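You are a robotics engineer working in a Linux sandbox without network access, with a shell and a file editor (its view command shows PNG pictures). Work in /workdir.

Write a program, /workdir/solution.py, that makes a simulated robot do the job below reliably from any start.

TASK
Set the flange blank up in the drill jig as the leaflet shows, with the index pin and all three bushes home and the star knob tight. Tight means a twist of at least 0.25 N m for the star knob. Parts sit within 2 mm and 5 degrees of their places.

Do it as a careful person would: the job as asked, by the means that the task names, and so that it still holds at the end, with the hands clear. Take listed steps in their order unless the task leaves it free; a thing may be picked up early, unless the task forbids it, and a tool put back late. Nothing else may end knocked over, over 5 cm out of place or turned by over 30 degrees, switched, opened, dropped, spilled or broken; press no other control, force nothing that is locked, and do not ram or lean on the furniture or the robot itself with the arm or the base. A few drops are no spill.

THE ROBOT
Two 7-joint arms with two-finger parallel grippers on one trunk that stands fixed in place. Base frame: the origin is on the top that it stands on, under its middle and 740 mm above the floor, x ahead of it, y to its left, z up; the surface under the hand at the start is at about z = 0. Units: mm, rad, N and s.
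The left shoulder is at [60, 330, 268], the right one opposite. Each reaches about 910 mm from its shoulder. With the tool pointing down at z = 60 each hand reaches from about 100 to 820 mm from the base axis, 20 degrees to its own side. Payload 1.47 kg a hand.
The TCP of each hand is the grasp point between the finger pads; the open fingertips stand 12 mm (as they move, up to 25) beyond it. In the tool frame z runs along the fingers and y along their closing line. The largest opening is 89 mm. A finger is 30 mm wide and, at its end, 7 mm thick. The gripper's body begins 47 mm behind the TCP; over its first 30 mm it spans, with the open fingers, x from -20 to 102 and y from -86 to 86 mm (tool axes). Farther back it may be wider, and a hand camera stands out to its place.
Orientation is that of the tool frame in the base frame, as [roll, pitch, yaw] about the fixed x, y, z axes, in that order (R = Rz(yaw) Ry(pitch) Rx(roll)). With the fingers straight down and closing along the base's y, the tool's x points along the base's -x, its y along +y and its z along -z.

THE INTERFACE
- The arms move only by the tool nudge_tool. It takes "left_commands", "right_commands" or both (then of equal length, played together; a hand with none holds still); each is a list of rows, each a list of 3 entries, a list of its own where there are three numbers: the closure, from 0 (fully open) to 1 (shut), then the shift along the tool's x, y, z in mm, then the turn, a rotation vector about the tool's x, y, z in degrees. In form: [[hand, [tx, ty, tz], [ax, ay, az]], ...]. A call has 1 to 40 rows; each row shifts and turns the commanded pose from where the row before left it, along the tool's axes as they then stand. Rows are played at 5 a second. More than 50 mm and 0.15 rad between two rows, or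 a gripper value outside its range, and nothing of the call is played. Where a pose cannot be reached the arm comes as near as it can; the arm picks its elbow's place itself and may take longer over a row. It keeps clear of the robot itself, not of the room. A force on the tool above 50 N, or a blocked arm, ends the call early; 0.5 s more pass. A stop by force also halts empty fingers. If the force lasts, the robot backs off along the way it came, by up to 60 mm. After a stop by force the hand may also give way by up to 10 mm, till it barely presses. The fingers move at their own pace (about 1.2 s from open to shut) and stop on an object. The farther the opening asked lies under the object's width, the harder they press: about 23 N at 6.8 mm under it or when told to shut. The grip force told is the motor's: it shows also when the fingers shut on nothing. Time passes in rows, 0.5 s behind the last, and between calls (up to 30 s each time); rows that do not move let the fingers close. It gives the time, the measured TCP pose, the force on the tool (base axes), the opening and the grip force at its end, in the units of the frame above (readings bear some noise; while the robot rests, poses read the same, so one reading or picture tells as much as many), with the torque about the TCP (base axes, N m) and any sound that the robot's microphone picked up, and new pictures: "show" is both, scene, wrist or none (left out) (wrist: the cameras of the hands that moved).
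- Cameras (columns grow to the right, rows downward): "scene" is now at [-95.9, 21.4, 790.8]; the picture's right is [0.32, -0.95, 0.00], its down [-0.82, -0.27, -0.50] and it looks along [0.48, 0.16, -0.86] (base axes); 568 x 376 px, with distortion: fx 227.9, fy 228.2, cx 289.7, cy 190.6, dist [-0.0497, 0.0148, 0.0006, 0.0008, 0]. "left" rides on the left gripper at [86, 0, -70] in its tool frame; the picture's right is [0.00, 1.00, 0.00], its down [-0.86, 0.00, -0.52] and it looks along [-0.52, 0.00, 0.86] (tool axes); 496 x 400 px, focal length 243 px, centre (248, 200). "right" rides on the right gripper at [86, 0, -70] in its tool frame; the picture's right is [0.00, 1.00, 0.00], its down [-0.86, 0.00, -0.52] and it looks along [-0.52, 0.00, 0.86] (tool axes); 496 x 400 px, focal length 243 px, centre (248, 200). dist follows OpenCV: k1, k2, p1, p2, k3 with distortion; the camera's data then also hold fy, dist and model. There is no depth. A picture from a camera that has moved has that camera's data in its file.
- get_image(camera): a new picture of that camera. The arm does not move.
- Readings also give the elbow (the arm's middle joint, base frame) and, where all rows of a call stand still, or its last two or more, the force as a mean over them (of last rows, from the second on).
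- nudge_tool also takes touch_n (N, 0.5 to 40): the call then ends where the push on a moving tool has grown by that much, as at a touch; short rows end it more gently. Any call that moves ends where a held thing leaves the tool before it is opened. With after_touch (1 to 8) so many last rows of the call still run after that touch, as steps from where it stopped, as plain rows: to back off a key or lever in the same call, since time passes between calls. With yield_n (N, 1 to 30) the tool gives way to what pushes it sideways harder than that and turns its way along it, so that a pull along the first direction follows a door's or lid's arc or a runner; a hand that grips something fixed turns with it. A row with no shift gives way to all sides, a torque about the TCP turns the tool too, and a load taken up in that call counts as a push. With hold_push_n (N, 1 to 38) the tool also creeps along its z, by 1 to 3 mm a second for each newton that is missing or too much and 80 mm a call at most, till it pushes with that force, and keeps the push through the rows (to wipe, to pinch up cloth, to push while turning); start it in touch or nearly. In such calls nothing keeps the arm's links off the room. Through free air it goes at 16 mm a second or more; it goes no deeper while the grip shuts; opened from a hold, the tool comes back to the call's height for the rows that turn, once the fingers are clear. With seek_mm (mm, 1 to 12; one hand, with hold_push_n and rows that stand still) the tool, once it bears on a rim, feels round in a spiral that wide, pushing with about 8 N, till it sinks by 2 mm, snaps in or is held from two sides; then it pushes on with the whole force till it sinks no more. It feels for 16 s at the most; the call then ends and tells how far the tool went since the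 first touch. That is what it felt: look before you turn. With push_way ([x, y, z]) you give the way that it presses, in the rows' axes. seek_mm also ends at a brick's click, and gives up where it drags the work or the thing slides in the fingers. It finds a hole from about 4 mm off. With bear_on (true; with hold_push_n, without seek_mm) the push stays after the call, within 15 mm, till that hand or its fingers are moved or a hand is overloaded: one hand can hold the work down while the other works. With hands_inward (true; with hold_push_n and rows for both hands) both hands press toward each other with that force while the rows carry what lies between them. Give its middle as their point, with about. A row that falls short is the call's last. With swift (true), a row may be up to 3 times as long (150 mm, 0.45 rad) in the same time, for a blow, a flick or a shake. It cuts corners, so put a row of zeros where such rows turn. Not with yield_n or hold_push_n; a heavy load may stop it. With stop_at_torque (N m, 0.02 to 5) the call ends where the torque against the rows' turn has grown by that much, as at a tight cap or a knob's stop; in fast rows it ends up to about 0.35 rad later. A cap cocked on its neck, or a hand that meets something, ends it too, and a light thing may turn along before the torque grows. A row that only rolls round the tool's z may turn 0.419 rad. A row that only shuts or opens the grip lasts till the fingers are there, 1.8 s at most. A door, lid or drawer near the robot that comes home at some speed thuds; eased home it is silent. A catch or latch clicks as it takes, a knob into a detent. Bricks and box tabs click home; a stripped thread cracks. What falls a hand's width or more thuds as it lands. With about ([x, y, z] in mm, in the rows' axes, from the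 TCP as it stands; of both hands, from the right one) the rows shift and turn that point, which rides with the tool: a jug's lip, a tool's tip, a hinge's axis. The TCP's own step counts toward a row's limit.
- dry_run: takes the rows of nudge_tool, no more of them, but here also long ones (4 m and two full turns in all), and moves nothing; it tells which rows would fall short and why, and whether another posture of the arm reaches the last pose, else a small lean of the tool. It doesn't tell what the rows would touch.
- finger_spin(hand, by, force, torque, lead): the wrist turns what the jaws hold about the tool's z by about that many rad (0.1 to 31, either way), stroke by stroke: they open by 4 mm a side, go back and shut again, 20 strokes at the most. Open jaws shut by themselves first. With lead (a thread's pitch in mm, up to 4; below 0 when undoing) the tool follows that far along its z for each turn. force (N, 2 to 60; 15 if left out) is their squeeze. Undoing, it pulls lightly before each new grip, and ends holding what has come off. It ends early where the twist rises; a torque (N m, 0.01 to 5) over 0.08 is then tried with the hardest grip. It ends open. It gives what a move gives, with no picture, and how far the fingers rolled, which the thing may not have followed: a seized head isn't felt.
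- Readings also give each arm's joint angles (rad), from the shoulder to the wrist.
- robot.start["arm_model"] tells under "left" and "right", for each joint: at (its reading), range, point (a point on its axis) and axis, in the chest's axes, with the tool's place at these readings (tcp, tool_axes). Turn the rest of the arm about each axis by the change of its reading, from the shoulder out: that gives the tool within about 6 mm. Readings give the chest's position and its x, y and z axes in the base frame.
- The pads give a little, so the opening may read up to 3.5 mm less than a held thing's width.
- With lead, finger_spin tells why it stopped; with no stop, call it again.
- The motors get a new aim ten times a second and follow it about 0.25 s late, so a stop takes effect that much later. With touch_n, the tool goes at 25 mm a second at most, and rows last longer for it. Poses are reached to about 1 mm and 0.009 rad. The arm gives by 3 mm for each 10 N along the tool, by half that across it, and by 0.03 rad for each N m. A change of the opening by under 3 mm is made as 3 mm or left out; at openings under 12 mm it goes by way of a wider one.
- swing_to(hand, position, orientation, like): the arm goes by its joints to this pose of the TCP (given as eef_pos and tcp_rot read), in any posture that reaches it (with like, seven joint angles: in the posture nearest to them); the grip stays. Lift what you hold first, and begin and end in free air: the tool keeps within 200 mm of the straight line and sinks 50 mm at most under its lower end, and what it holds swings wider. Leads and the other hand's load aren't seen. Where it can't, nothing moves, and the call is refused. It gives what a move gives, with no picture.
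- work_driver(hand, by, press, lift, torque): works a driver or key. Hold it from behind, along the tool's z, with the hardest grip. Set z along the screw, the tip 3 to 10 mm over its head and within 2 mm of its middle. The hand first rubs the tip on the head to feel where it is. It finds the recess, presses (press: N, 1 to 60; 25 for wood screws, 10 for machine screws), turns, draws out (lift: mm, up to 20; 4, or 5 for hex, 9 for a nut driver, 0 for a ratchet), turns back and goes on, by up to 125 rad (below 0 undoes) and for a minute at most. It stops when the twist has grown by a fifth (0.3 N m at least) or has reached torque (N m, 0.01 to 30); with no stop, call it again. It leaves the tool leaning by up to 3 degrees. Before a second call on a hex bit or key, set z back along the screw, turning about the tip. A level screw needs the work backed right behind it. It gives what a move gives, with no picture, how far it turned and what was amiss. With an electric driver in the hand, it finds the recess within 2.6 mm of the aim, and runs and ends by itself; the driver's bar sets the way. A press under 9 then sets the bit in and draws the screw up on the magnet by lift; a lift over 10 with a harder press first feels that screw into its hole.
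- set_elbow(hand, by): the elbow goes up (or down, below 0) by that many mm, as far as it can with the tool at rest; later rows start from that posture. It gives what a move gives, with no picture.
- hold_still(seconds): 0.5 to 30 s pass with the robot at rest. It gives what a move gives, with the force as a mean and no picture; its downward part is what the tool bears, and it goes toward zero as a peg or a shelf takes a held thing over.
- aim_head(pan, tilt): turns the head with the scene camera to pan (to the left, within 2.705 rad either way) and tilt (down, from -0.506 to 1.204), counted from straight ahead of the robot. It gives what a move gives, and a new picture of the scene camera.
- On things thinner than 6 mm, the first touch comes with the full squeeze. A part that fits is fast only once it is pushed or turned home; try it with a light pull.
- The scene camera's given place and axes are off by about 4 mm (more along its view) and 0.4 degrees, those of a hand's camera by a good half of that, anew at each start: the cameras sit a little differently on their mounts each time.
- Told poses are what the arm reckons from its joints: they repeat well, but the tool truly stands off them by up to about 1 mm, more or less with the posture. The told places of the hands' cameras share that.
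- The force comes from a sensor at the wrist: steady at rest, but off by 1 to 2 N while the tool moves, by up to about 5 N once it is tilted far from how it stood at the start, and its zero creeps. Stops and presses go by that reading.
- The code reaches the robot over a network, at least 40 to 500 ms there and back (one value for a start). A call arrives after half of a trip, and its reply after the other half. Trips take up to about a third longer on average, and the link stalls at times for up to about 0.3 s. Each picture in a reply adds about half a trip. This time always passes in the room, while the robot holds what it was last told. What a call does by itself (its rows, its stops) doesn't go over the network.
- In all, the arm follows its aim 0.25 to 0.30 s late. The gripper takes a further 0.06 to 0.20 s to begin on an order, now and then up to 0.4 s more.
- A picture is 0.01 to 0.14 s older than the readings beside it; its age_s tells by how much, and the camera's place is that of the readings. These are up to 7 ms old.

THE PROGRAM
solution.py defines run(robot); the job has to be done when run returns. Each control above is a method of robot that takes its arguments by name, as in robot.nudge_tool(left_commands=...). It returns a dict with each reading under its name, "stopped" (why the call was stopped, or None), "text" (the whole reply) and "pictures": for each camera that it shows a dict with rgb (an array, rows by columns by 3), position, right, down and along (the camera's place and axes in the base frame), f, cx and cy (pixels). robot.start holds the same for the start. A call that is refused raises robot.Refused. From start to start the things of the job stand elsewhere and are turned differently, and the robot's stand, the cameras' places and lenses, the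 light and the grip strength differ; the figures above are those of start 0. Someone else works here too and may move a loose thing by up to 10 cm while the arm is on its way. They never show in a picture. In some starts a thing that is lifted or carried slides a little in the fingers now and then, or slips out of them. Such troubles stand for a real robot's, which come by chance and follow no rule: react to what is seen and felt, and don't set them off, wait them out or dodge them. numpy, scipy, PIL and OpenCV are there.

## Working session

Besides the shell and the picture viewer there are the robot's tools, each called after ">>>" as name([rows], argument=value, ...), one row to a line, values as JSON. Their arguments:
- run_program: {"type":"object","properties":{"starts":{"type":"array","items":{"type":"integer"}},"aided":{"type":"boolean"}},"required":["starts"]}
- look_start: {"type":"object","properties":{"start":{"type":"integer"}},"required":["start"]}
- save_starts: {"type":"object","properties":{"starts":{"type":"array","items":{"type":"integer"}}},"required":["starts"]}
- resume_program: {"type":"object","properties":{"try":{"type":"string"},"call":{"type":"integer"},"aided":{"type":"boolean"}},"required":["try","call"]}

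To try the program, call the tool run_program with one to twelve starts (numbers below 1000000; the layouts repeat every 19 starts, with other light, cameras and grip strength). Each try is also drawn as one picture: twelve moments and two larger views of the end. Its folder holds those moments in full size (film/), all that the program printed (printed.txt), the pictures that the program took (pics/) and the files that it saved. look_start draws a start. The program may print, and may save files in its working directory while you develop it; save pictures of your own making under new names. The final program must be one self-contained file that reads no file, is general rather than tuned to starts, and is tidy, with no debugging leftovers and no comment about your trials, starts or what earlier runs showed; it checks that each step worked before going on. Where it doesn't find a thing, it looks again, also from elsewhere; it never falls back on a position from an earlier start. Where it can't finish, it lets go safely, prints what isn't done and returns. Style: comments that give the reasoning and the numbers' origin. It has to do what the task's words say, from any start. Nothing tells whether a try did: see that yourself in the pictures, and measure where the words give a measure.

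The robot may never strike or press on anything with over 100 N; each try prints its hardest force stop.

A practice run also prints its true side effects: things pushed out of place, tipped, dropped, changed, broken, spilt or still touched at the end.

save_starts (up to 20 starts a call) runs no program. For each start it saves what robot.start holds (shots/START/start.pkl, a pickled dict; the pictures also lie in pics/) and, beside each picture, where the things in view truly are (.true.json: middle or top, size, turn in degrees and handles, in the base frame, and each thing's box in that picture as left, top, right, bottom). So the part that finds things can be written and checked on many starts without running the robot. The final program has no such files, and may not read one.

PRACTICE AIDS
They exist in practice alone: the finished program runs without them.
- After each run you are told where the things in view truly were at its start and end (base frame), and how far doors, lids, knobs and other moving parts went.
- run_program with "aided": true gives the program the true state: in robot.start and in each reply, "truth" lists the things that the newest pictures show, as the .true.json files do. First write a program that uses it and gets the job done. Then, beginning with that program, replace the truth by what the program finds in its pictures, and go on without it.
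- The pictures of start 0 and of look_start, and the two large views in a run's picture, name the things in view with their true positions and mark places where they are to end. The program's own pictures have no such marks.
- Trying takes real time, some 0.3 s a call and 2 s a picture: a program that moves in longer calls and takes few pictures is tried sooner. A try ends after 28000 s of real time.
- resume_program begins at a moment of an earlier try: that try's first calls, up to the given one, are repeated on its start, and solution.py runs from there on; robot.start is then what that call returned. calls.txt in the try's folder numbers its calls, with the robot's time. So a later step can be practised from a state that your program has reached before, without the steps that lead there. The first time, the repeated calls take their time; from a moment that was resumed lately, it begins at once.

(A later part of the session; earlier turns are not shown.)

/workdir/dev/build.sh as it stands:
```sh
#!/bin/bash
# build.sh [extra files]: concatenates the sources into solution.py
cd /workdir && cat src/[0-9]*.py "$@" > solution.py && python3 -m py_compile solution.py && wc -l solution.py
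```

```bash
cd /workdir; cat src/5_arm.py
```

```text
# ---------------------------------------------------------------------------------------------------------------------
# Moving

class Pose(namedtuple('Pose', 'at yaw pitch', defaults=[0.0])):
    """A pose of the TCP. At yaw 0 and pitch 0 the fingers point down and the hand's camera is on the robot's side.

    A negative pitch leans the hand over towards yaw, so that the camera comes on top.
    """

    @property
    def axes(self):
        return Rotation.from_euler('yz', [180 - self.pitch, self.yaw], degrees=True).as_matrix()

    def shifted(self, shift):
        return self._replace(at=self.at + shift)

    def raised(self, z):
        return self._replace(at=at_height(self.at, max(z, self.at[2])))

    def is_near(self, other):
        return apart(self.at, other.at) < 8 and math.hypot(wrap(self.yaw - other.yaw), self.pitch - other.pitch) < 10


def pose_with(point, in_tool, yaw, pitch=0.0):
    """The pose that brings a point of the tool's frame to a point of the base frame."""
    pose = Pose(np.array(point, float), yaw, pitch)
    return pose.shifted(-pose.axes @ in_tool)


@functools.cache
def hand_points(opening):
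    """Points that fill the fingers, the gripper's body, the camera and the wrist, in the tool frame."""
    body = [[[-20, -60, -77], [20, 60, -47]], [[20, -45, -110], [104, 45, -47]], [[-50, -55, -260], [55, 55, -77]]]
    return np.concatenate([box_points(box, 8) for box in finger_boxes(opening)] + [box_points(box, 22) for box in body])


class Obstacles:
    """Distances to all that a map of heights holds, the bench itself excepted; they are negative inside a thing."""
    # The heights that are told apart: just over the tops of the parts, of the jig's layers and of the tin.
    TOPS = np.array([10, 17, 24, 31, 37, 48, 62, 76, 110, 145, 180, 215, 250, 280], np.float32)

    def __init__(self, heights):
        def depth(mask):
            return AREA.cell * cv2.distanceTransform(mask.astype(np.uint8), cv2.DIST_L2, 3).clip(0, 999)

        self.gaps = np.stack([depth(heights <= z) - depth(heights > z) for z in (0, *self.TOPS[:-1])], -1)

    def clearance(self, pose, points):
        points = (points @ pose.axes.T + pose.at).astype(np.float32)
        beside, above = AREA.read(self.gaps, points), points[:, 2:] - self.TOPS
        return float(np.where(above > 0, np.hypot(np.maximum(beside, 0), above), beside).min())


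class Arm:
    """One arm with its gripper and camera."""

    def __init__(self, robot, side):
        self.robot, self.side, self.reply = robot, side, robot.start
        self.sense = 1 if side == 'left' else -1
        self.foot = np.array(robot.start['arm_model'][side]['point'][0], float)
        self.mount = np.zeros(6)
        self.jig_at = None      # the two arms' told poses differ by up to 2 mm, so each has its own place for the jig
        self.closure = 0.0
        self.held = None        # the part in the fingers, in the tool frame
        self.release = 0        # the pitch at which it can be put down
        self.take_stock()

    def do(self, control, **options):
        """Calls a control. Returns why it stopped early, or an empty string."""
        self.reply = getattr(self.robot, control)(**options)
        stopped = self.reply['stopped'] or ''
        if self.held and ('left the tool' in stopped or self.opening < 4):
            lost, self.held = self.held, None
            self.take_stock()
            raise Slipped(f'the {lost.name} slipped out of the fingers')
        return stopped

    @property
    def at(self):
        return np.array(self.reply[self.side + '_eef_pos'], float)

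    @property
    def axes(self):
        return Rotation.from_euler('xyz', self.reply[self.side + '_tcp_rot']).as_matrix()

    @property
    def opening(self):
        return self.reply[self.side + '_grip_width']

    def take_stock(self):
        """Rows are relative, so counting on from the measured pose makes up for the error that is left."""
        self.aim_axes = self.axes
        self.aim = Pose(self.at, heading(self.axes[:, 1]) - 90, math.degrees(math.atan2(*-self.axes[2, [0, 2]])))

    def twist(self, pose):
        """The yaw as the last joint feels it: it can turn from 0 to 360, counted from straight out of the arm's foot."""
        return self.sense * (pose.yaw - heading(pose.at - self.foot)) % 360

    def may_reach(self, pose):
        """A quick test. With the wrist, 247 mm behind the TCP, at 200 mm from the foot, the elbow is fully folded."""
        return 212 < apart(pose.at - 247 * pose.axes[:, 2], self.foot) < 830 and 25 < self.twist(pose) < 335

    def facing(self, point, twist, pitch=0.0):
        return Pose(np.array(point, float), heading(np.subtract(point, self.foot)) + self.sense * twist, pitch)

    def between(self, start, end, share):
        return self.facing(start.at + share * (end.at - start.at),
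                           self.twist(start) + share * (self.twist(end) - self.twist(start)),
                           start.pitch + share * (end.pitch - start.pitch))

    def steps(self, path, step):
        """The poses along a path, each within a row's limits of the last: 50 mm and 8.6 degrees, or 24 of pure roll."""
        poses = []
        for start, end in zip([self.aim, *path], path):
            length = np.linalg.norm(end.at - start.at)
            probes = [self.between(start, end, share) for share in np.linspace(0, 1, 11)]
            angle = 10 * max(math.hypot(wrap(b.yaw - a.yaw), b.pitch - a.pitch) for a, b in zip(probes, probes[1:]))
            rolls = length == 0 and start.pitch == end.pitch == 0 and bool(poses)
            count = math.ceil(max(length / step, angle / (22.5 if rolls else 7.5)))
            poses += [self.between(start, end, (i + 1) / count) for i in range(count)]
        return poses

    def rows(self, poses):
        frames = [(self.aim.at, self.aim_axes)] + [(pose.at, pose.axes) for pose in poses]
        return [[self.closure, ((next_at - at) @ axes).tolist(),
                 Rotation.from_matrix(axes.T @ next_axes).as_rotvec(degrees=True).tolist()]
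                for (at, axes), (next_at, next_axes) in zip(frames, frames[1:])]

    def reaches(self, path):
        poses = self.steps(path, 48)
        thinned = poses[::-math.ceil(len(poses) / 30)][::-1]        # a dry run takes 40 rows, which may be long
        return 'would fall short' not in self.robot.dry_run(**{self.side + '_commands': self.rows(thinned)})['text']

    def play(self, rows, **options):
        for first in range(0, len(rows), 40):
            stopped = self.do('nudge_tool', **{self.side + '_commands': rows[first:first + 40]}, **options)
            if stopped:
                return stopped
        return ''

    def still(self, count):
        return [[self.closure, [0, 0, 0], [0, 0, 0]]] * count

    def go(self, *path, step=48.0, settle=False):
        """Follows a path through free air."""
        stopped = self.play(self.rows(self.steps(path, step)) + self.still(2 * settle))
        self.aim, self.aim_axes = path[-1], path[-1].axes
        astray = np.linalg.norm(self.at - self.aim.at) > 12 or np.abs(self.axes - self.aim_axes).max() > 0.08
        if stopped or astray or settle:
            self.take_stock()
        if stopped or astray:
            raise Setback(f'the {self.side} hand did not arrive: {stopped or "out of reach"}')

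    def unfold(self, pose):
        """Goes to a pose with the elbow straight above the arm's line, which leaves all joints the most play."""
        like = [-self.sense * math.radians(heading(pose.at - self.foot)), -0.3, 0, 2.05, 0, 1.3,
                math.radians(self.twist(pose) - 180)]
        self.do('swing_to', hand=self.side, position=pose.at.tolist(), like=like,
                orientation=Rotation.from_matrix(pose.axes).as_euler('xyz').tolist())
        self.take_stock()

    def raise_elbow(self):
        """Left to itself, the elbow wanders round and down from its 560 mm, till a joint is at its limit."""
        if self.reply[self.side + '_elbow'][2] < 460:
            self.do('set_elbow', hand=self.side, by=300)
            self.take_stock()

    def feel(self, pose, force, step=4.0):
        """Goes slowly to a pose. Tells whether it touched something on the way."""
        stopped = self.play(self.rows(self.steps([pose], step)), touch_n=force)
        self.take_stock()
        return bool(stopped)

    def push(self, force, seconds, path=(), **options):
        """Pushes straight down with a steady force, along a path if one is given."""
        self.play(self.rows(self.steps(path, 48)) + self.still(round(5 * seconds)),
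                  hold_push_n=force, push_way=(-UP @ self.aim_axes).tolist(), **options)
        self.take_stock()

    def grip(self, opening):
        self.closure = max(1 - opening / 89, 0.0)
        self.play(self.still(1))

    def let_go(self):
        """Opens the fingers, by 8 mm a side if they are shut, and lifts them clear."""
        self.held = None
        self.grip(self.opening + 16 * (self.closure == 1))
        self.take_stock()
        self.go(self.aim.shifted(45 * UP), step=23)

    def look(self):
        self.play(self.still(1), show='wrist')
        self.take_stock()
        return View(self.reply['pictures'][self.side], self.mount, self.at, self.axes, self.opening)
```

```bash
cd /workdir; cat src/6_job.py
```

```text
# ---------------------------------------------------------------------------------------------------------------------
# The job

# The leaflet's steps: the part, where its foot ends in the jig's frame, the height at which the foot meets what guides
# it (spigot, hub, plate or stud), and how far from its place it may seem to be. The washer and the knob get more for
# their play on the stud, which a camera that looks down at 25 degrees takes for twice as much in height.
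Step = namedtuple('Step', 'name place entry tolerance', defaults=[2])
BLANK, PLATE, PIN = Step('flange blank', (0, 0, 26), 46), Step('jig plate', (0, 0, 36), 56), Step('index pin', (POST, 0, 22), 48)
BUSHES = [Step('drill bush', (x, y, 37), 48) for x, y, _ in BUSH_HOLES]
WASHER = Step('clamp washer', (0, 0, 62), 82, 4)
KNOB = Step('star knob', (0, 0, 80), 82, 4)         # started on the thread
KNOB_HOME = KNOB._replace(place=(0, 0, 71))         # screwed down on the washer
STEPS = [BLANK, PLATE, PIN, *BUSHES, WASHER, KNOB]

# A grip takes the point at height `along` on the part's axis, `aside` along the tool's x and `depth` within the
# fingertips. The depths keep the fingers about 2 mm off the bench and off the part's shoulder.
Grip = namedtuple('Grip', 'width along aside depth pitch', defaults=[0, 0, 0])
UPRIGHT = {'flange blank': Grip(36, 13), 'jig plate': Grip(48, 14.5), 'index pin': Grip(17.5, 28.5),
           'drill bush': Grip(20, 13, -2), 'clamp washer': Grip(46, 1.8), 'star knob': Grip(39.5, 13)}
LYING = {'index pin': Grip(17.5, 35, 0, 7), 'drill bush': Grip(20, 17, 0, 8), 'star knob': Grip(43, 21, 0, 12)}
# The hand clears the bench from a pitch of -60 to one of +30, which is just enough to stand a lying part up.
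TO_STAND = {'index pin': Grip(17.5, 35, -10, 6), 'drill bush': Grip(20, 17, -9, 6.5), 'star knob': Grip(43, 21, -1, 11)}
# For a part that is upside down: a grip, and the pitch at which it is laid on its side.
TO_LAY = {'index pin': (Grip(17.5, 35, -8, 7), -60), 'drill bush': (Grip(14, 5, -8, 3.5), -60),
          'star knob': (Grip(22, 6, -11, 6, -60), 30)}
# A way to take a part: the grip, the yaws to choose from, the pitch at which the part is then put down again (None if
# it can go straight to the jig), and the room that the hand needs.
Way = namedtuple('Way', 'grip yaws release room', defaults=[None, 3])

CARRY = 150.0           # TCP height at which every held part clears the stud (82) and the tin (70)
CAMERA = np.array([86.0, 0.0, -70.0])       # in the tool frame
ASKEW = 6               # a standing part that is tilted by less is taken as if it were level
SETBACKS = 25           # then the job is given up


def grip_pose(part, grip, yaw):
    return pose_with(part.place(grip.along * UP), [grip.aside, 0, fingertip(grip.width) - grip.depth], yaw, grip.pitch)


def ways_to_take(part):
    """The ways to take a part as it rests, the best first."""
    name, yaws, lean = part.name, range(0, 360, 15), part.lean
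    if name == 'star knob':     # across its flats
        yaws = [part.yaw + angle for angle in range(0, 360, 60)]
    if part.tilt < ASKEW:
        ways, grips = [Way(UPRIGHT[name], yaws)], [(UPRIGHT[name], yaws)]
    elif part.tilt < 45 or name not in LYING:       # the hand leans with it
        ways, grips = [], [(UPRIGHT[name]._replace(pitch=-part.tilt), [lean]),
                           (UPRIGHT[name]._replace(pitch=part.tilt), [lean + 180])]
        grips += [(UPRIGHT[name], yaws)] * (part.tilt < 25)         # or the jaws set it straight
    elif part.tilt > 135:
        grip, release = TO_LAY[name]
        ways, grips = [Way(grip, yaws, release)], [(grip._replace(pitch=0), yaws)]
    else:
        by_its_ends = LYING[name]._replace(width=part.shape.height, along=part.shape.height / 2)
        ways = [Way(TO_STAND[name]._replace(pitch=-15 - part.tilt / 2), [lean], -15 + part.tilt / 2, room=5)]
        grips = [(LYING[name], [lean, lean + 180]), (by_its_ends, [lean + 90, lean - 90])]
    # The other ways only move it to where there is more room. Close to an arm's foot, the hand has to lean for that.
    for pitch in (0, 20, -20, 30, -35):
        for grip, yaws in grips:
            if pitch and (name not in LYING or part.tilt > 45):     # low grips are made 6 mm from the lower corner
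                depth = grip.depth - 6 * math.tan(math.radians(abs(pitch)))
                grip = grip._replace(aside=math.copysign(9, pitch), depth=depth)
            ways.append(Way(grip._replace(pitch=grip.pitch + pitch), yaws, pitch))
    return [way for way in ways if -61 < way.grip.pitch < 31]


class Job:
    def __init__(self, robot):
        self.robot = robot
        self.arms = [Arm(robot, 'left'), Arm(robot, 'right')]
        self.bench = self.walls = self.jig = None
        self.todo = list(STEPS)
        self.tight = False
        self.loose = []         # the parts that are not in their seats, where they were last seen
        self.missed = []        # the places where a part was expected, but could not be seen or reached
        self.doubts = []        # the places where the next part may lie askew
        self.failed = []        # the grips that did not work since the last survey
        self.surveys = 0

    # ----- what stands where

    def seat(self, step):
        return Thing(step.name, self.jig.place(step.place), self.jig.axes)

    def assembly(self):
        return [self.jig] + [self.seat(step) for step in STEPS if step not in self.todo]

    def locate_jig(self, arm, views, held=(), **options):
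        """Takes the jig's place from the widest thing in it that lies open to view. Returns that thing, if it shows."""
        others = self.assembly()
        landmark = others.pop(min(len(others) - 1, 2))
        spins = landmark.spins if PIN in self.todo else ()      # the pin holds the plate to the jig's yaw
        seen = fit_edges(landmark, views, np.eye(3)[:2], spins, [*others, *held], **options)
        if seen.match < 0.4:
            return None
        self.jig = Thing('jig', at_height(seen.at, 0), seen.axes if BLANK in self.todo else self.jig.axes)
        arm.jig_at = self.jig.at
        return seen

    def obstacles(self, but=None):
        things = [thing for thing in self.assembly() + self.loose if thing is not but]
        return Obstacles(np.max([self.bench.clutter, self.bench.walls, *map(footprint, things)], axis=0))

    def survey(self):
        """Photographs the whole bench from 400 mm up and finds the jig and all loose parts."""
        views = []
        shift = [(0, 0), (-40, 70), (15, -70)][self.surveys % 3]       # each time from other places
        self.surveys += 1
        for arm, outer, inner in zip(self.arms, (480, -330), (200, -60)):
            self.make_room(arm)
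            for x, y, pitch in ((270, outer, -25), (445, outer, -10), (445, inner, -10), (270, inner, -25)):
                spot = np.array([x + shift[0], y + shift[1], 400])
                try:
                    arm.go(pose_with(spot, CAMERA, arm.facing(spot + [70, 0, 0], 25).yaw, pitch))
                except Setback:
                    pass        # a picture from where the hand got to serves as well
                views.append(arm.look())
        self.bench = Bench(views, [arm.foot for arm in self.arms])
        self.walls = Obstacles(self.bench.walls)
        if not self.jig:
            self.jig = next((jig for jig in self.bench.search('jig') if jig.match > 0.3), None)
            if not self.jig:
                raise Setback('the jig was not found')
        self.loose, self.failed = [], []
        wanted = [step.name for step in self.todo]
        for name in dict.fromkeys(wanted):
            found = [part for part in self.bench.search(name, self.assembly() + self.loose) if part.match > 0.15]
            missed = [part for part in found if any(apart(part.middle, place) < 15 for place in self.missed)]
            self.loose += [part for part in found if part not in missed][:wanted.count(name)]
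            if name == wanted[0] and len(found) - len(missed) < wanted.count(name):     # it may have fallen on the jig
                self.doubts = [self.jig.at, *[part.middle for part in missed]]
        self.bench.forget(self.assembly() + self.loose)

    def views_round(self, arm, point):
        """Pictures of a place from as many of four sides as the hand can get to, taken one by one as they are needed."""
        for twist in sorted((40, 130, 220, 310), reverse=arm.twist(arm.aim) > 180):
            pose = pose_with(at_height(point, CARRY), [-30, 0, 0], arm.facing(point, twist).yaw)    # before the fingers
            if arm.may_reach(pose) and self.walls.clearance(pose, hand_points(89)) > 10 and self.can_reach(arm, pose):
                arm.closure = 0
                self.travel(arm, pose)
                yield arm.look()

    def examine(self, name, point):
        """Looks for a part in any attitude within 130 mm of a point, which takes in all of the jig."""
        known = [thing for thing in self.assembly() + self.loose if apart(thing.at, point) < 220]
        views = []
        for arm in sorted(self.arms, key=lambda arm: (not arm.mount.any(), self.effort(arm, point))):
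            if len(views) < 3:
                self.make_room(arm)
                views += self.views_round(arm, point)
        for view in views:
            view.allow_for(known, name)
        part = find_askew(name, point, views, 130) if len(views) > 1 else None
        if not part or part.match < 0.3 or AREA.read(self.bench.barred, part.middle):
            return None
        self.bench.forget([part])
        self.loose.append(part)
        return part

    def calibrate(self, arm):
        """Finds how the camera really sits on the hand, from views of the jig at three yaws and two heights."""
        views = []
        for twist, z in ((40, 230), (40, 140), (130, 140), (220, 140)):
            pose = arm.facing(at_height(self.jig.at, z), twist)
            self.travel(arm, pose)
            views.append(arm.look())
        if not self.locate_jig(arm, views, reaches=(8, 5, 3, 2, 1.5), calibrate=True):
            arm.mount[:] = 0
            raise Setback(f'the {arm.side} camera could not be calibrated')

    # ----- getting about

    def parking(self, arm):
        return arm.facing([280, 620 * arm.sense, 320], 30)

    def parked(self, arm):
        return apart(arm.aim.at, self.parking(arm).at) < 30

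    def make_room(self, arm):
        for other in self.arms:
            if other is not arm and not self.parked(other):
                self.travel(other, self.parking(other))

    def route(self, arm, goal):
        """Up to carrying height, across, and down; round the leaflet, the mast and the arm's foot if need be."""
        start, end = arm.aim.raised(CARRY), goal.raised(CARRY)
        if apart(start.at, end.at) < 10 and abs(arm.twist(start) - arm.twist(end)) < 10:
            return [goal]
        if not self.walls:
            return [start, end, goal]
        points = np.concatenate([hand_points(89), *([arm.held.outline()] if arm.held else [])])
        needed = min(20, *[self.walls.clearance(pose, points) - 3 for pose in (start, end)])
        reach = min(200, *[apart(pose.at, arm.foot) - 5 for pose in (start, end)])
        middle = arm.between(start, end, 0.5)
        spots = sorted(box_points([[200, -500, middle.at[2]], [500, 600, middle.at[2]]], 100),
                       key=lambda spot: apart(start.at, spot) + apart(spot, end.at))
        detours = [[arm.facing(spot, arm.twist(middle), middle.pitch)] for spot in spots[:16]]
        # The last resort turns the hand only at the point between.
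        detours += [[arm.facing(spot, arm.twist(pose), pose.pitch) for pose in (start, end)] for spot in spots[:16]]
        # A hand that leans far over sweeps wide as it turns, so it stands up for the way.
        level = [[pose._replace(pitch=0) for pose in (start, end)]] if min(start.pitch, end.pitch) < -40 else []
        for detour in [*level, [], *detours]:
            path = [start, *detour, end]
            if all(apart(pose.at, arm.foot) > reach and self.walls.clearance(pose, points) > needed
                   for pose in arm.steps(path, 48)[len(arm.steps([start], 48)):]):
                return path + [goal]
        raise Setback('there is no clear way')

    def travel(self, arm, goal):
        arm.go(*self.route(arm, goal))
        if goal.at[2] >= CARRY:
            arm.raise_elbow()

    def effort(self, arm, point):
        """Which arm is to go to a place: within 450 mm of both, the one that is out already."""
        return max(apart(point, arm.foot), 450) + 60 * self.parked(arm)

    def can_reach(self, arm, pose):
        try:
            return arm.reaches(self.route(arm, pose))
        except Setback:
            return False

    # ----- taking a part

    def grips(self, arm, part, way, obstacles, slack):
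        """The poses and openings for a way to take a part: first those with room round the hand, then the nearest."""
        options = []
        for pose in [grip_pose(part, way.grip, yaw) for yaw in way.yaws]:
            poses = [pose]
            if part.name == 'jig plate' and way.release is None:    # the grip also settles the hand's yaw in the jig
                poses.append(Pose(self.jig.at, pose.yaw + self.jig.yaw - part.yaw))
            if not all(map(arm.may_reach, poses)) or any(pose.is_near(other) for other in self.failed):
                continue
            turning = np.abs(np.diff([arm.twist(each) for each in [arm.aim, *poses]])).sum()
            for spare in (22, 12):
                points = hand_points(way.grip.width + spare)
                room = obstacles.clearance(pose, points)
                # Only the last 25 mm are gone by feel, so the hand must be clear above them.
                if room >= way.room - slack and obstacles.clearance(pose.shifted(25 * UP), points) > 0:
                    options.append((min(room, 12) + spare / 4 - turning / 100, pose, way.grip.width + spare))
        return [option[1:] for option in sorted(options, key=lambda option: -option[0])]

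    def plan(self, part):
        """Chooses the arm, the way, the pose and the opening with which to take a part."""
        obstacles, arms = self.obstacles(but=part), sorted(self.arms, key=lambda arm: self.effort(arm, part.at))
        # The map errs on the safe side by up to three cells, so where it shows no room the fingers may still find some.
        for slack, arm, way in itertools.product((0, 9), arms, ways_to_take(part)):
            refused = set()
            for pose, opening in self.grips(arm, part, way, obstacles, slack):
                self.make_room(arm)
                sector = arm.twist(pose) // 30      # a dry run takes time, and its neighbours would fare alike
                if sector not in refused and self.can_reach(arm, pose):
                    return arm, way, pose, opening
                refused.add(sector)
        self.loose.remove(part)
        self.missed.append(part.middle)
< truncated lines 259-264 >
...:
            seen = recognise(part.name, part.middle, views, 40, part.floor)
        else:       # a knob that seemed to lie may still turn out to stand on its head
            seen = triangulate(part, views) if not part.lies or part.name == 'star knob' else None
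            if not seen and part.lies:
                seen = recognise(part.name, part.middle, views, 8, part.floor, lying=True)
        if not seen:
            self.doubts.append(part.middle)
            raise Setback(f'the {part.name} does not stand as it did')
        if seen.match < 0.2:
            self.missed.append(part.middle)
            raise Setback(f'the {part.name} is not where it was')
        self.loose.append(seen)
        return seen

    def hover(self, arm, part, pose):
        arm.go(pose.raised(part.outline()[:, 2].max() + 42), step=30)       # the fingertips stay 17 mm above the part

    def approach(self, arm, part, pose):
        """Comes down to just above the part, looking at it twice on the way. Returns it as now seen."""
        views = [arm.look()]
        seen = self.sight(part, views)
        if apart(seen.middle, part.middle) > 12:
            return seen
        higher = max(part, seen, key=lambda thing: thing.outline()[:, 2].max())
        self.hover(arm, higher, pose.shifted(at_height(seen.middle - part.middle, 0)))
        return self.sight(seen, [*views, arm.look()])

    def pick(self, arm, part, way):
        """Grips the part with the hand that is just above it."""
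        yaw, grip = arm.aim.yaw, way.grip
        if part.lies:
            yaw += wrap(part.lean - yaw, 90)
        elif part.name == 'star knob' and len(way.yaws) > 1:
            yaw += wrap(part.yaw - yaw, 60)
        pose = grip_pose(part, grip, yaw)
        # Until the grip has worked, it counts as failed, and the part's place as doubtful.
        self.loose.remove(part)
        self.failed.append(pose)
        self.doubts.append(part.middle)
        arm.go(pose._replace(at=at_height(pose.at, arm.aim.at[2] - 10)))
        arm.feel(pose, 6)
        if arm.at[2] > pose.at[2] + 3 + 2 * (part.tilt > ASKEW):
            raise Setback(f'the fingers did not get down to the {part.name}')
        arm.grip(0)
        arm.take_stock()
        if not -5 < arm.opening - grip.width < 4.5:
            raise Setback(f'the fingers did not get the {part.name}')
        arm.held, arm.release = part.relative(arm.at, arm.axes), way.release or 0
        arm.held.at[1] -= arm.held.place(grip.along * UP)[1]        # the jaws centre it
        # Off the bare bench it may be wedged, so the first pull is limited to thrice the blank's weight.
        if part.outline()[:, 2].max() > part.shape.height + 3 and arm.feel(arm.aim.shifted(25 * UP), 25):
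            arm.let_go()
            raise Setback(f'the {part.name} does not come free')
        self.failed.pop()
        self.doubts.clear()

    def find(self, name):
        """The part of this name that is to be taken next, and whether it has just been examined from all sides."""
        if not self.doubts and name not in [part.name for part in self.loose]:
            self.survey()
        while self.doubts:
            if part := self.examine(name, self.doubts.pop(0)):
                return part, True
        parts = [part for part in self.loose if part.name == name]
        if not parts:
            raise Setback(f'the {name} was not found')
        return max(parts, key=lambda part: (part.tilt < 45, part.match)), False

    def fetch(self, name):
        """Gets a part upright into a hand that points down, if need be by way of the bench. Returns that arm."""
        for _ in range(8):
            part, examined = self.find(name)
            arm, way, pose, opening = self.plan(part)
            if not examined and not arm.mount.any():
                self.calibrate(arm)
                continue
            arm.closure = 1 - opening / 89
            self.travel(arm, pose.raised(CARRY))
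            if examined:
                self.hover(arm, part, pose)
            seen = part if examined else self.approach(arm, part, pose)
            if np.linalg.norm(seen.middle - part.middle) < 12 and seen.axes[:, 2] @ part.axes[:, 2] > 0.9:
                self.pick(arm, seen, way)
                if way.release is None and not examined:
                    return arm
                self.set_down(arm)
        raise Setback(f'the {name} could not be taken')

    def set_down(self, arm):
        """Puts the held part on a free patch of the bench, from where it can be taken as it then lies."""
        held, obstacles = arm.held, self.obstacles()
        points = np.concatenate([hand_points(round(arm.opening) + 22), held.outline()])
        spots = [spot for spot in box_points([[160, -480, 0], [600, 560, 0]], 40)
                 if AREA.read(obstacles.gaps, spot)[0] > held.size + 30 and 260 < apart(spot, arm.foot) < 600]
        for spot in sorted(spots, key=lambda spot: apart(spot, arm.at)):
            for twist in sorted(range(45, 316, 45), key=lambda twist: abs(twist - arm.twist(arm.aim))):
                pose = pose_with(spot, held.middle, arm.facing(spot, twist).yaw, arm.release)
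                pose = pose.shifted(-(points @ pose.axes[2] + pose.at[2]).min() * UP)
                axes = pose.axes @ held.axes
                if abs(axes[2, 2]) > 0.7 or held.name not in LYING:
                    part, poses = rest(held.name, spot, 0, heading(axes[:, 1]) - 90, 180 * (axes[2, 2] < 0)), [pose]
                else:
                    part = rest(held.name, spot, 0, heading(axes[:, 2]), LYING_TILTS[held.name][0])
                    poses = [pose, grip_pose(part, ways_to_take(part)[0].grip, part.lean)]
                if (all(arm.may_reach(each) and obstacles.clearance(each, points) > 12 for each in poses)
                        and all(self.can_reach(arm, each) for each in poses)):
                    self.travel(arm, pose.shifted(12 * UP))
                    arm.feel(pose.shifted(-4 * UP), 3)
                    arm.let_go()
                    self.loose.append(part)
                    return
        raise Setback(f'there is no room to put the {held.name} down')

    # ----- fitting a part

    def fitting(self, arm, seat, yaw):
        """The pose in which the held part is in its seat."""
        if seat.name == 'jig plate':
            yaw = seat.yaw - heading(Pose(UP, 0).axes @ arm.held.axes[:, 0])
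        return pose_with(seat.at, arm.held.at, yaw)

    def fitting_yaw(self, arm, seat):
        yaws = range(0, 360, 15)
        if seat.name == 'drill bush':       # the fingers go either side of the hole, clear of the collar
            yaws = [heading(seat.at - self.jig.at) + angle for angle in (180, 0)]
        elif seat.name == 'star knob':      # with room for the first half turn
            return arm.facing(seat.at, 180).yaw + 100
        obstacles, points = self.obstacles(), hand_points(UPRIGHT[seat.name].width + 16)

        def merit(yaw):
            pose = self.fitting(arm, seat, yaw)
            turning = abs(arm.twist(pose) - arm.twist(arm.aim))
            return arm.may_reach(pose), min(obstacles.clearance(pose.shifted(8 * UP), points), 9) - turning / 100

        return max(yaws, key=merit)

    def check_grip(self, arm, view):
        """Measures where the part now sits in the fingers. Only a wide part's size tells how far away it is."""
        part = arm.held.carried(view.tool_at, view.tool_axes)
        ray = part.place(part.shape.body.top * UP) - view.camera()[0]
        ray, across = ray / np.linalg.norm(ray), view.tool_axes[:, 1]
        shifts = [np.cross(ray, across), across] + [ray] * (part.name not in LYING)
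        fits = [fit_edges(part.moved(slide * shifts[0]), [view], shifts, part.spins) for slide in (0, -3, 3, -6, 6)]
        best = max(fits, key=lambda fit: fit.match - 0.03 * np.linalg.norm(fit.at - part.at))
        if best.match > 0.4:
            arm.held = best.relative(view.tool_at, view.tool_axes)

    def insert(self, arm, step):
        """Lowers the held part into its seat."""
        self.jig.at = arm.jig_at
        yaw = self.fitting_yaw(arm, self.seat(step))
        self.travel(arm, self.fitting(arm, self.seat(step), yaw).raised(CARRY))
        view = arm.look()
        self.check_grip(arm, view)
        # A held blank or plate hides the jig.
        plate = PLATE not in self.todo and self.locate_jig(arm, [view], [arm.held.carried(view.tool_at, view.tool_axes)])
        seat = self.seat(step)
        if plate:       # it may lie turned a little, till the pin draws it round
            seat.at = self.jig.at + plate.axes @ step.place
        pose, depth = self.fitting(arm, seat, yaw), step.entry - step.place[2]
        arm.go(pose.raised(CARRY), pose.shifted((depth + 5) * UP), step=25)
        # The mouths are chamfered, and draw the part in if the hand gives way to them.
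        seconds = 1.2 + depth / 14
        arm.push(8, seconds, yield_n=2)
        if arm.at[2] > pose.at[2] + max(depth - 2.5, 2):
            arm.push(8, 0.6, seek_mm=4)
        if arm.at[2] > pose.at[2] + 2:
            arm.push(14, seconds, yield_n=2)
        # More than half way in, a part binds only because the fingers hold it askew, and drops home as they open.
        if arm.at[2] > pose.at[2] + max(depth / 2, 3.5):
            raise Setback(f'the {step.name} does not go in')

    def start_thread(self, arm):
        """Gives the knob its first half turn under a light push, and tries with a light pull whether it has caught."""
        foot = arm.held.carried(arm.at, arm.axes).at
        arm.push(4, 0.4, [pose_with(foot, arm.held.at, arm.aim.yaw - angle) for angle in range(21, 211, 21)])
        height = arm.at[2]
        arm.feel(arm.aim.shifted(12 * UP), 10, step=1)      # from a push of 4 N to a pull of 6 N
        if arm.at[2] > height + 4:
            raise Setback('the star knob has not caught the thread')

    def is_home(self, view, step):
        seat = self.seat(step)
        others = [thing for thing in self.assembly() if thing.name != step.name or apart(thing.at, seat.at) > 1]
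        guesses = [seat.moved(z * UP, yaw * UP) for z in np.arange(0, step.entry - step.place[2], 4)
                   for yaw in (YAWS[step.name] if step is KNOB_HOME else [0])]
        seen = max((fit_edges(guess, [view], [UP, view.tool_axes[:, 1]], seat.spins, others) for guess in guesses),
                   key=lambda fit: fit.match)
        askew = abs(wrap(seen.yaw - seat.yaw)) if step is PLATE else 0
        return seen.match > 0.4 and np.linalg.norm(seen.at - seat.at) < step.tolerance and askew < 2.5

    def check(self, arm, step):
        """Looks whether the part just let go is home, and the pin and bushes still are; if need be, from all sides.

        Those that are not go back on the list.
        """
        unseen = [step] + [each for each in (PIN, *BUSHES) if each not in self.todo]
        for view in itertools.chain([arm.look()], self.views_round(arm, self.jig.at)):
            if PLATE not in self.todo:
                self.locate_jig(arm, [view], [self.seat(step)])
            unseen = [each for each in unseen if not self.is_home(view, each)]
            if not unseen:
                break
        self.todo = [each for each in STEPS if each in unseen or each in self.todo and each is not step]
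        if unseen:
            self.doubts = [self.jig.at] if self.todo else []
            raise Setback(f'the {unseen[0].name} is not home')

    def fit(self, step):
        """Does one of the leaflet's steps."""
        arm = self.fetch(step.name)
        try:
            self.insert(arm, step)
        except Slipped:
            if apart(arm.at, self.seat(step).at) > 20 or step is KNOB:
                raise       # right above its seat, though, a part may well have dropped into it
        if step is KNOB:
            self.start_thread(arm)
            arm.let_go()
            self.todo.remove(KNOB)
        else:
            arm.let_go()
            self.check(arm, step)

    def tighten(self):
        """Runs the knob down its 9 mm of thread, six turns of 1.5 mm, and tightens it with twice the twist asked for."""
        arm = min(self.arms, key=lambda arm: apart(arm.at, self.jig.at))
        arm.closure = 1 - 60 / 89
        # With the fingertips at this height the pads are on the lobes, wherever on the thread the knob is.
        pose = grip_pose(self.seat(KNOB_HOME), Grip(40, 17), arm.facing(self.jig.at, 180).yaw)
        self.travel(arm, pose.shifted(30 * UP))
        if arm.feel(pose, 6):
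            raise Setback('something is in the way of the fingers at the star knob')
        for _ in range(3):      # a call's 20 strokes make two and a half turns
            stopped = arm.do('finger_spin', hand=arm.side, by=20, force=20, torque=0.5, lead=1.5)
            if stopped:
                break
        arm.let_go()
        self.check(arm, KNOB_HOME)
        if 'rose to the torque' not in stopped:
            raise Setback(f'the star knob is not tight: {stopped or "it still turns"}')
        self.tight = True

    # ----- the whole job

    def recover(self):
        """Leaves both hands empty and off the bench."""
        for arm in self.arms:
            arm.take_stock()
            if arm.held:
                self.set_down(arm)
            elif arm.closure == 1:
                arm.let_go()
            if arm.aim.at[2] < CARRY - 5:
                arm.go(arm.aim.raised(CARRY))
                arm.raise_elbow()

    def attempt(self, action, *arguments):
        """Tells whether an action worked; if not, prints why."""
        try:
            action(*arguments)
        except (Setback, self.robot.Refused) as setback:
            print(f'Setback: {setback}.')
            if isinstance(setback, Slipped):
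                self.loose = []     # a falling part bounces, and may knock others about: all is surveyed anew
            return False
        return True

    def advance(self):
        self.recover()
        if self.todo:
            self.fit(self.todo[0])
        else:
            self.tighten()

    def withdraw(self, arm):
        arm.take_stock()
        if arm.held:        # no free patch was found for it, so it is lowered on to what is below
            arm.feel(Pose(at_height(arm.at, 20), arm.aim.yaw, arm.aim.pitch), 3)
            arm.let_go()
        self.travel(arm, self.parking(arm))

    def work(self):
        for arm in self.arms:
            self.attempt(arm.unfold, self.parking(arm))
        setbacks = 0
        while not self.tight and setbacks < SETBACKS:
            setbacks += not self.attempt(self.advance)
        self.attempt(self.recover)
        for arm in self.arms:
            self.attempt(self.withdraw, arm)


def run(robot):
    job = Job(robot)
    job.work()
    for step in job.todo:
        print(f'Not done: the {step.name} is not fitted.')
    print('The jig is set up and the star knob is tight.' if job.tight else 'Not done: the star knob is not tight.')
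```

```bash
cd /workdir; sed -n 188,204p src/6_job.py; cat dev/debug.py dev/drop.py dev/drop2.py dev/lg.sh dev/dl.sh dev/ed.py; ls runs | tail -30
```

```text
        if apart(start.at, end.at) < 10 and abs(arm.twist(start) - arm.twist(end)) < 10:
            return [goal]
        if not self.walls:
            return [start, end, goal]
        points = np.concatenate([hand_points(89), *([arm.held.outline()] if arm.held else [])])
        needed = min(20, *[self.walls.clearance(pose, points) - 3 for pose in (start, end)])
        reach = min(200, *[apart(pose.at, arm.foot) - 5 for pose in (start, end)])
        middle = arm.between(start, end, 0.5)
        spots = sorted(box_points([[200, -500, middle.at[2]], [500, 600, middle.at[2]]], 100),
                       key=lambda spot: apart(start.at, spot) + apart(spot, end.at))
        detours = [[arm.facing(spot, arm.twist(middle), middle.pitch)] for spot in spots[:16]]
        # The last resort turns the hand only at the point between.
        detours += [[arm.facing(spot, arm.twist(pose), pose.pitch) for pose in (start, end)] for spot in spots[:16]]
        # A hand that leans far over sweeps wide as it turns, so it stands up for the way.
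        level = [[pose._replace(pitch=0) for pose in (start, end)]] if min(start.pitch, end.pitch) < -40 else []
        for detour in [*level, [], *detours]:
            path = [start, *detour, end]


# ======================================= development only =======================================
import pickle, sys, time, traceback
LOG = open('log.txt', 'w'); DEPTH = [0]; LAST = {'clock': 0, 'truth': None}
def f1(a, n=1): return '[' + ' '.join(f'{x:.{n}f}' for x in np.ravel(a)) + ']'
def short(o):
    if isinstance(o, Thing):
        return f"<{o.name.split()[-1]} {f1(o.at)} y{(o.yaw if not 45 < o.tilt < 135 else heading(o.axes[:, 2])):.1f} t{o.tilt:.1f} m{o.match:.2f}>"
    if isinstance(o, Pose): return f'P({f1(o.at)} y{wrap(o.yaw):.0f} p{o.pitch:.0f})'
    if isinstance(o, Arm): return o.side[0].upper()
    if isinstance(o, Step): return o.name.split()[-1]
    if isinstance(o, View): return f'v{o.number}'
    if isinstance(o, Way): return f'W(w{o.grip.width} p{o.grip.pitch:.0f} r{o.release and round(o.release)})'
    if isinstance(o, (Job, range, Grip)): return ''
    if isinstance(o, (list, tuple)): return '(' + ' '.join(short(x) for x in o[:8]) + ')'
    if isinstance(o, np.ndarray): return f1(o) if o.size < 7 else '#'
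    if isinstance(o, float): return f'{o:.2f}'
    return str(o)
def log(*a): LOG.write(f"{LAST['clock']:6.1f} " + ' ' * DEPTH[0] + ' '.join(map(str, a)) + '\n'); LOG.flush()
def traced(owner, name, after=None, quiet=False):
    fn = getattr(owner, name)
    def wrapper(*a, **k):
        if not quiet: log('>', name, *[short(x) for x in a])
        DEPTH[0] += 1; t = time.process_time()
        try: r = fn(*a, **k)
        except Setback as e:
            if not getattr(e, 'told', 0): log('!!', name, e); e.told = 1
            raise
        finally: DEPTH[0] -= 1
        dt = time.process_time() - t
        if r is not None or after: log('=', name, short(r) if r is not None else '', after(*a) if after else '', f'cpu{dt:.1f}' if dt > 0.7 else '')
        return r
    setattr(owner, name, wrapper)
_do = Arm.do
def do(self, control, **o):
    try: r = _do(self, control, **o)
    except Slipped:
        LAST['clock'] = self.reply['clock']; log('. SLIP', short(self), f1(self.at), f'w{self.opening}', self.reply['stopped']); raise
    rep = self.reply; LAST['clock'] = rep['clock']
    if 'show' not in o:
        opts = {k: v for k, v in o.items() if k in ('touch_n', 'hold_push_n', 'seek_mm', 'by', 'torque', 'yield_n')}
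        extra = [f'{k}={v}' for k, v in rep.items() if 'since the first' in k or 'rolled' in k or 'sound' in k or 'heard' in k or 'micro' in k]
        log('.', short(self), control[:5], len(o.get(self.side + '_commands', [])), opts or '', f1(self.at), f'a{f1(Rotation.from_matrix(self.axes).as_euler("xyz", degrees=True) % 360 - [180, 0, 180] - [0, 360 * (self.axes[2, 0] > 0), 0])}' if 'hold_push_n' in o else '', f'w{self.opening}', 'F' + f1(rep[self.side + '_force']),
            'J' + f1(rep[self.side + '_joint angles']), *extra, '| STOP ' + r[:230] if r else '')
    return r
Arm.do = do
_look = Arm.look; COUNT = [0]
def look(self):
    v = _look(self); COUNT[0] += 1; v.number = COUNT[0]; rep = self.reply; LAST['truth'] = rep.get('truth')
    pickle.dump({'pic': rep['pictures'][self.side], 'hand': self.side, 'mount': self.mount.copy(), 'held': self.held and (self.held.name, self.held.at, self.held.axes),
                 'st': {k: x for k, x in rep.items() if k not in ('pictures', 'truth')}, 'truth': rep.get('truth')}, open(f'v{v.number:03d}.pkl', 'wb'))
    log('. look', short(v), short(self), short(self.aim))
    return v
Arm.look = look
def truth_near(name, at):
    c = [t for t in LAST['truth'] or [] if t['name'] == name]
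    if not c: return ''
    t = min(c, key=lambda t: apart(t['centre'], at)); return f"TRUE {f1(t['centre'], 0)} y{t['yaw']} t{t['tilt']}"
_fit = fit_edges
def fit_edges(thing, views, *a, **k):
    r = _fit(thing, views, *a, **k)
    if sys._getframe(1).f_code.co_name in ('locate_jig',): log('  fit', short(views), short(r), 'moved', f1((r.at - thing.at) @ (views[0].tool_axes if len(views) == 1 else np.eye(3))))
    if len(a) > 2 and len(a[0]) == 2 and a[0][0] is UP:
        key = (views[0].number, thing.name, tuple(np.round(thing.at[:2], 3)))
        if BEST[1] != key or r.match > BEST[0].match: BEST[:] = r, key
    return r
BEST = [None, None]
for _n in ('fetch', 'insert', 'set_down', 'tighten', 'pick', 'start_thread'): traced(Job, _n)
traced(Job, 'plan', quiet=True)
traced(Job, 'survey', lambda j: short([j.jig]) + ' '.join(short(p) for p in j.loose))
traced(Job, 'calibrate', lambda j, a: f1(a.mount, 2) + short(j.jig))
traced(Job, 'sight', lambda j, p, *a: truth_near(p.name, p.at), quiet=True)
traced(Job, 'check_grip', lambda j, a, v: short(a.held) + f' tcp {f1(a.at)} ' + truth_near(a.held.name, a.at), quiet=True)
traced(Job, 'is_home', lambda j, v, s: short(BEST[0]) + 'off' + f1(BEST[0].at - j.seat(s).at) + truth_near(s.name, j.seat(s).at), quiet=True); traced(Job, 'check', quiet=True)
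_fa = find_askew
def find_askew(name, point, views, reach):
    r = _fa(name, point, views, reach); log('askew', short(views), short(r), 'mid', f1(r.middle), f'lean{r.lean:.0f} floor{r.floor:.0f}', truth_near(name, r.middle))
    pickle.dump((name, point, [v.number for v in views], [(t.name, t.at, t.axes) for t in JOB[0].assembly() + JOB[0].loose if apart(t.at, point) < 220]), open(f'x{views[0].number:03d}.pkl', 'wb')); return r
JOB = [None]; _init = Job.__init__
def init(self, robot): _init(self, robot); JOB[0] = self
Job.__init__ = init; traced(Job, 'examine')
traced(Job, 'fit', quiet=True); traced(Job, 'advance', quiet=True)
_run = run
def run(robot):
    try: _run(robot)
    except Exception: log(traceback.format_exc()); raise
    log('END'); print('clock', LAST['clock'])

def run(robot):
    job = Job(robot); rng = np.random.default_rng(int(abs(robot.start['left_eef_pos'][0]) * 10))
    for arm in job.arms: arm.unfold(job.parking(arm))
    names = DROPS[int(robot.start['right_eef_pos'][0] * 10) % 2 if len(DROPS) > 1 else 0]
    def get(name): job.recover(); job.arm = job.fetch(name)
    for i, (name, pitch, z) in enumerate(names):
        log('#### ROUND', i, name)
        for rep in range(2):
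            if not any(job.attempt(get, name) for _ in range(4)): log('#### FAILED'); print('FAILED', name); break
            arm = job.arm
            try:
                arm.go(arm.aim.raised(CARRY)); v = arm.look(); job.check_grip(arm, v)
                if rep or (i + 1 < len(names) and names[i + 1][0] == name and False): job.set_down(arm); break
                obst = job.obstacles()
                spots = sorted([s for s in box_points([[260, -420, 0], [540, 520, 0]], 30) if 280 < apart(s, arm.foot) < 540], key=lambda s: -AREA.read(obst.gaps, s)[0])[:8]
                spot = spots[rng.integers(len(spots))]
                job.travel(arm, arm.facing(at_height(spot, z), 30 if pitch < 0 else 200, pitch))
                arm.held = None; arm.grip(80); arm.play(arm.still(5)); log('#### DROPPED', f1(spot))
                job.loose = [p for p in job.loose if p.name != name]
                if name == 'drill bush':
                    job.survey(); job.loose = [p for p in job.loose if p.name != name or apart(p.at, spot) < 100]
            except Setback as e: log('#### EXC', e); job.loose = []
    log('END'); print('clock', LAST['clock'])
DROPS = [[('index pin', 0, 130), ('drill bush', -50, 110), ('index pin', -60, 80), ('drill bush', -25, 130), ('star knob', -30, 110)]]

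_insert = Job.insert; DROPPED = set(); RNG = []
def insert(self, arm, step):
    if not RNG: RNG.append(np.random.default_rng(int(abs(self.robot.start['left_eef_pos'][0]) * 10)))
    if step not in DROPPED:
        DROPPED.add(step); rng = RNG[0]
        spot = self.jig.place([rng.uniform(-60, 85), rng.uniform(-55, 55), CARRY])
        self.travel(arm, arm.facing(spot, arm.twist(arm.aim)))
        arm.held = None; arm.grip(85); arm.play(arm.still(5)); arm.look(); log('#### DROPPED', step.name, f1((spot - self.jig.at) @ self.jig.axes, 0), truth_near(step.name, spot))
        arm.go(arm.aim.shifted(arm.aim.axes[:, 0] * 100 * (apart(arm.at, self.seat(step).at) < 22) * 0.45))
        raise Slipped('dropped on purpose')
    return _insert(self, arm, step)
Job.insert = insert
SETBACKS = 30
#!/bin/bash
# lg.sh run from to [pattern] [anti-pattern]: log lines between two clock times
awk -v a=$2 -v b=$3 '$1>=a && $1<=b' /workdir/runs/$1/log.txt | sed -E 's/ J\[[^]]*\]//; s/the [a-z]* tool went since the first touch//; s/nudge //; s/hold_push_n/push/; s/seek_mm/seek/; s/ +/ /g; s/^ //; s/ m0.00//g; s/ y0.0 t0.0//g; s/ t0.0//g; s/(; the commanded|\(the readings).*//; s/stopped in //'"; s/'//g" | grep -E "${4:-.}" | grep -Ev "${5:-^$}" | cut -c1-${W:-170} | head -${N:-30}
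#!/bin/bash
W=${W:-170} N=${N:-60} /workdir/dev/lg.sh $1 ${2:-0} ${3:-9999} 'plan|sight|####|!!|SLIP|askew' | sed -E 's/\| STOP.*/STOP/; s/P\(\[[^]]*\] //; s/= //; s/ cpu[0-9.]+//; s/tcp \[[^]]*\]//; s/([0-9])\.[0-9]([] ])/\1\2/g; s/askew \(v([0-9]+)[^)]*\) <([a-z]+) [^]]*\]/askew \1 <\2/; s/the fingers did not/no/'
A='/workdir/src/5_arm.py'; J='/workdir/src/6_job.py'; B='/workdir/src/4_bench.py'; V='/workdir/src/3_vision.py'; S='/workdir/src/2_shapes.py'; H='/workdir/src/1_head.py'; D='/workdir/dev/debug.py'
def sub(path, old, new):
    s=open(path).read(); assert s.count(old)==1, (path, old[:70], s.count(old)); open(path,'w').write(s.replace(old,new))
def between(path, a, b, new):
    s=open(path).read(); i=s.index(a); j=s.index(b,i) if b else len(s); open(path,'w').write(s[:i]+new+s[j:])
017_start25
017_start29
018_start38
018_start42
018_start49
018_start55
019_start58
019_start59
019_start60
019_start74
020_start59
020_start60
021_start12
021_start74
022_start12
022_start13
022_start25
022_start26
022_start27
022_start28
022_start29
022_start33
022_start34
022_start35
022_start38
022_start43
023_start13
024_start26
025_start34
025_start49
```

```bash
cd /workdir; dev/build.sh dev/debug.py
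```

```text
1546 solution.py
```

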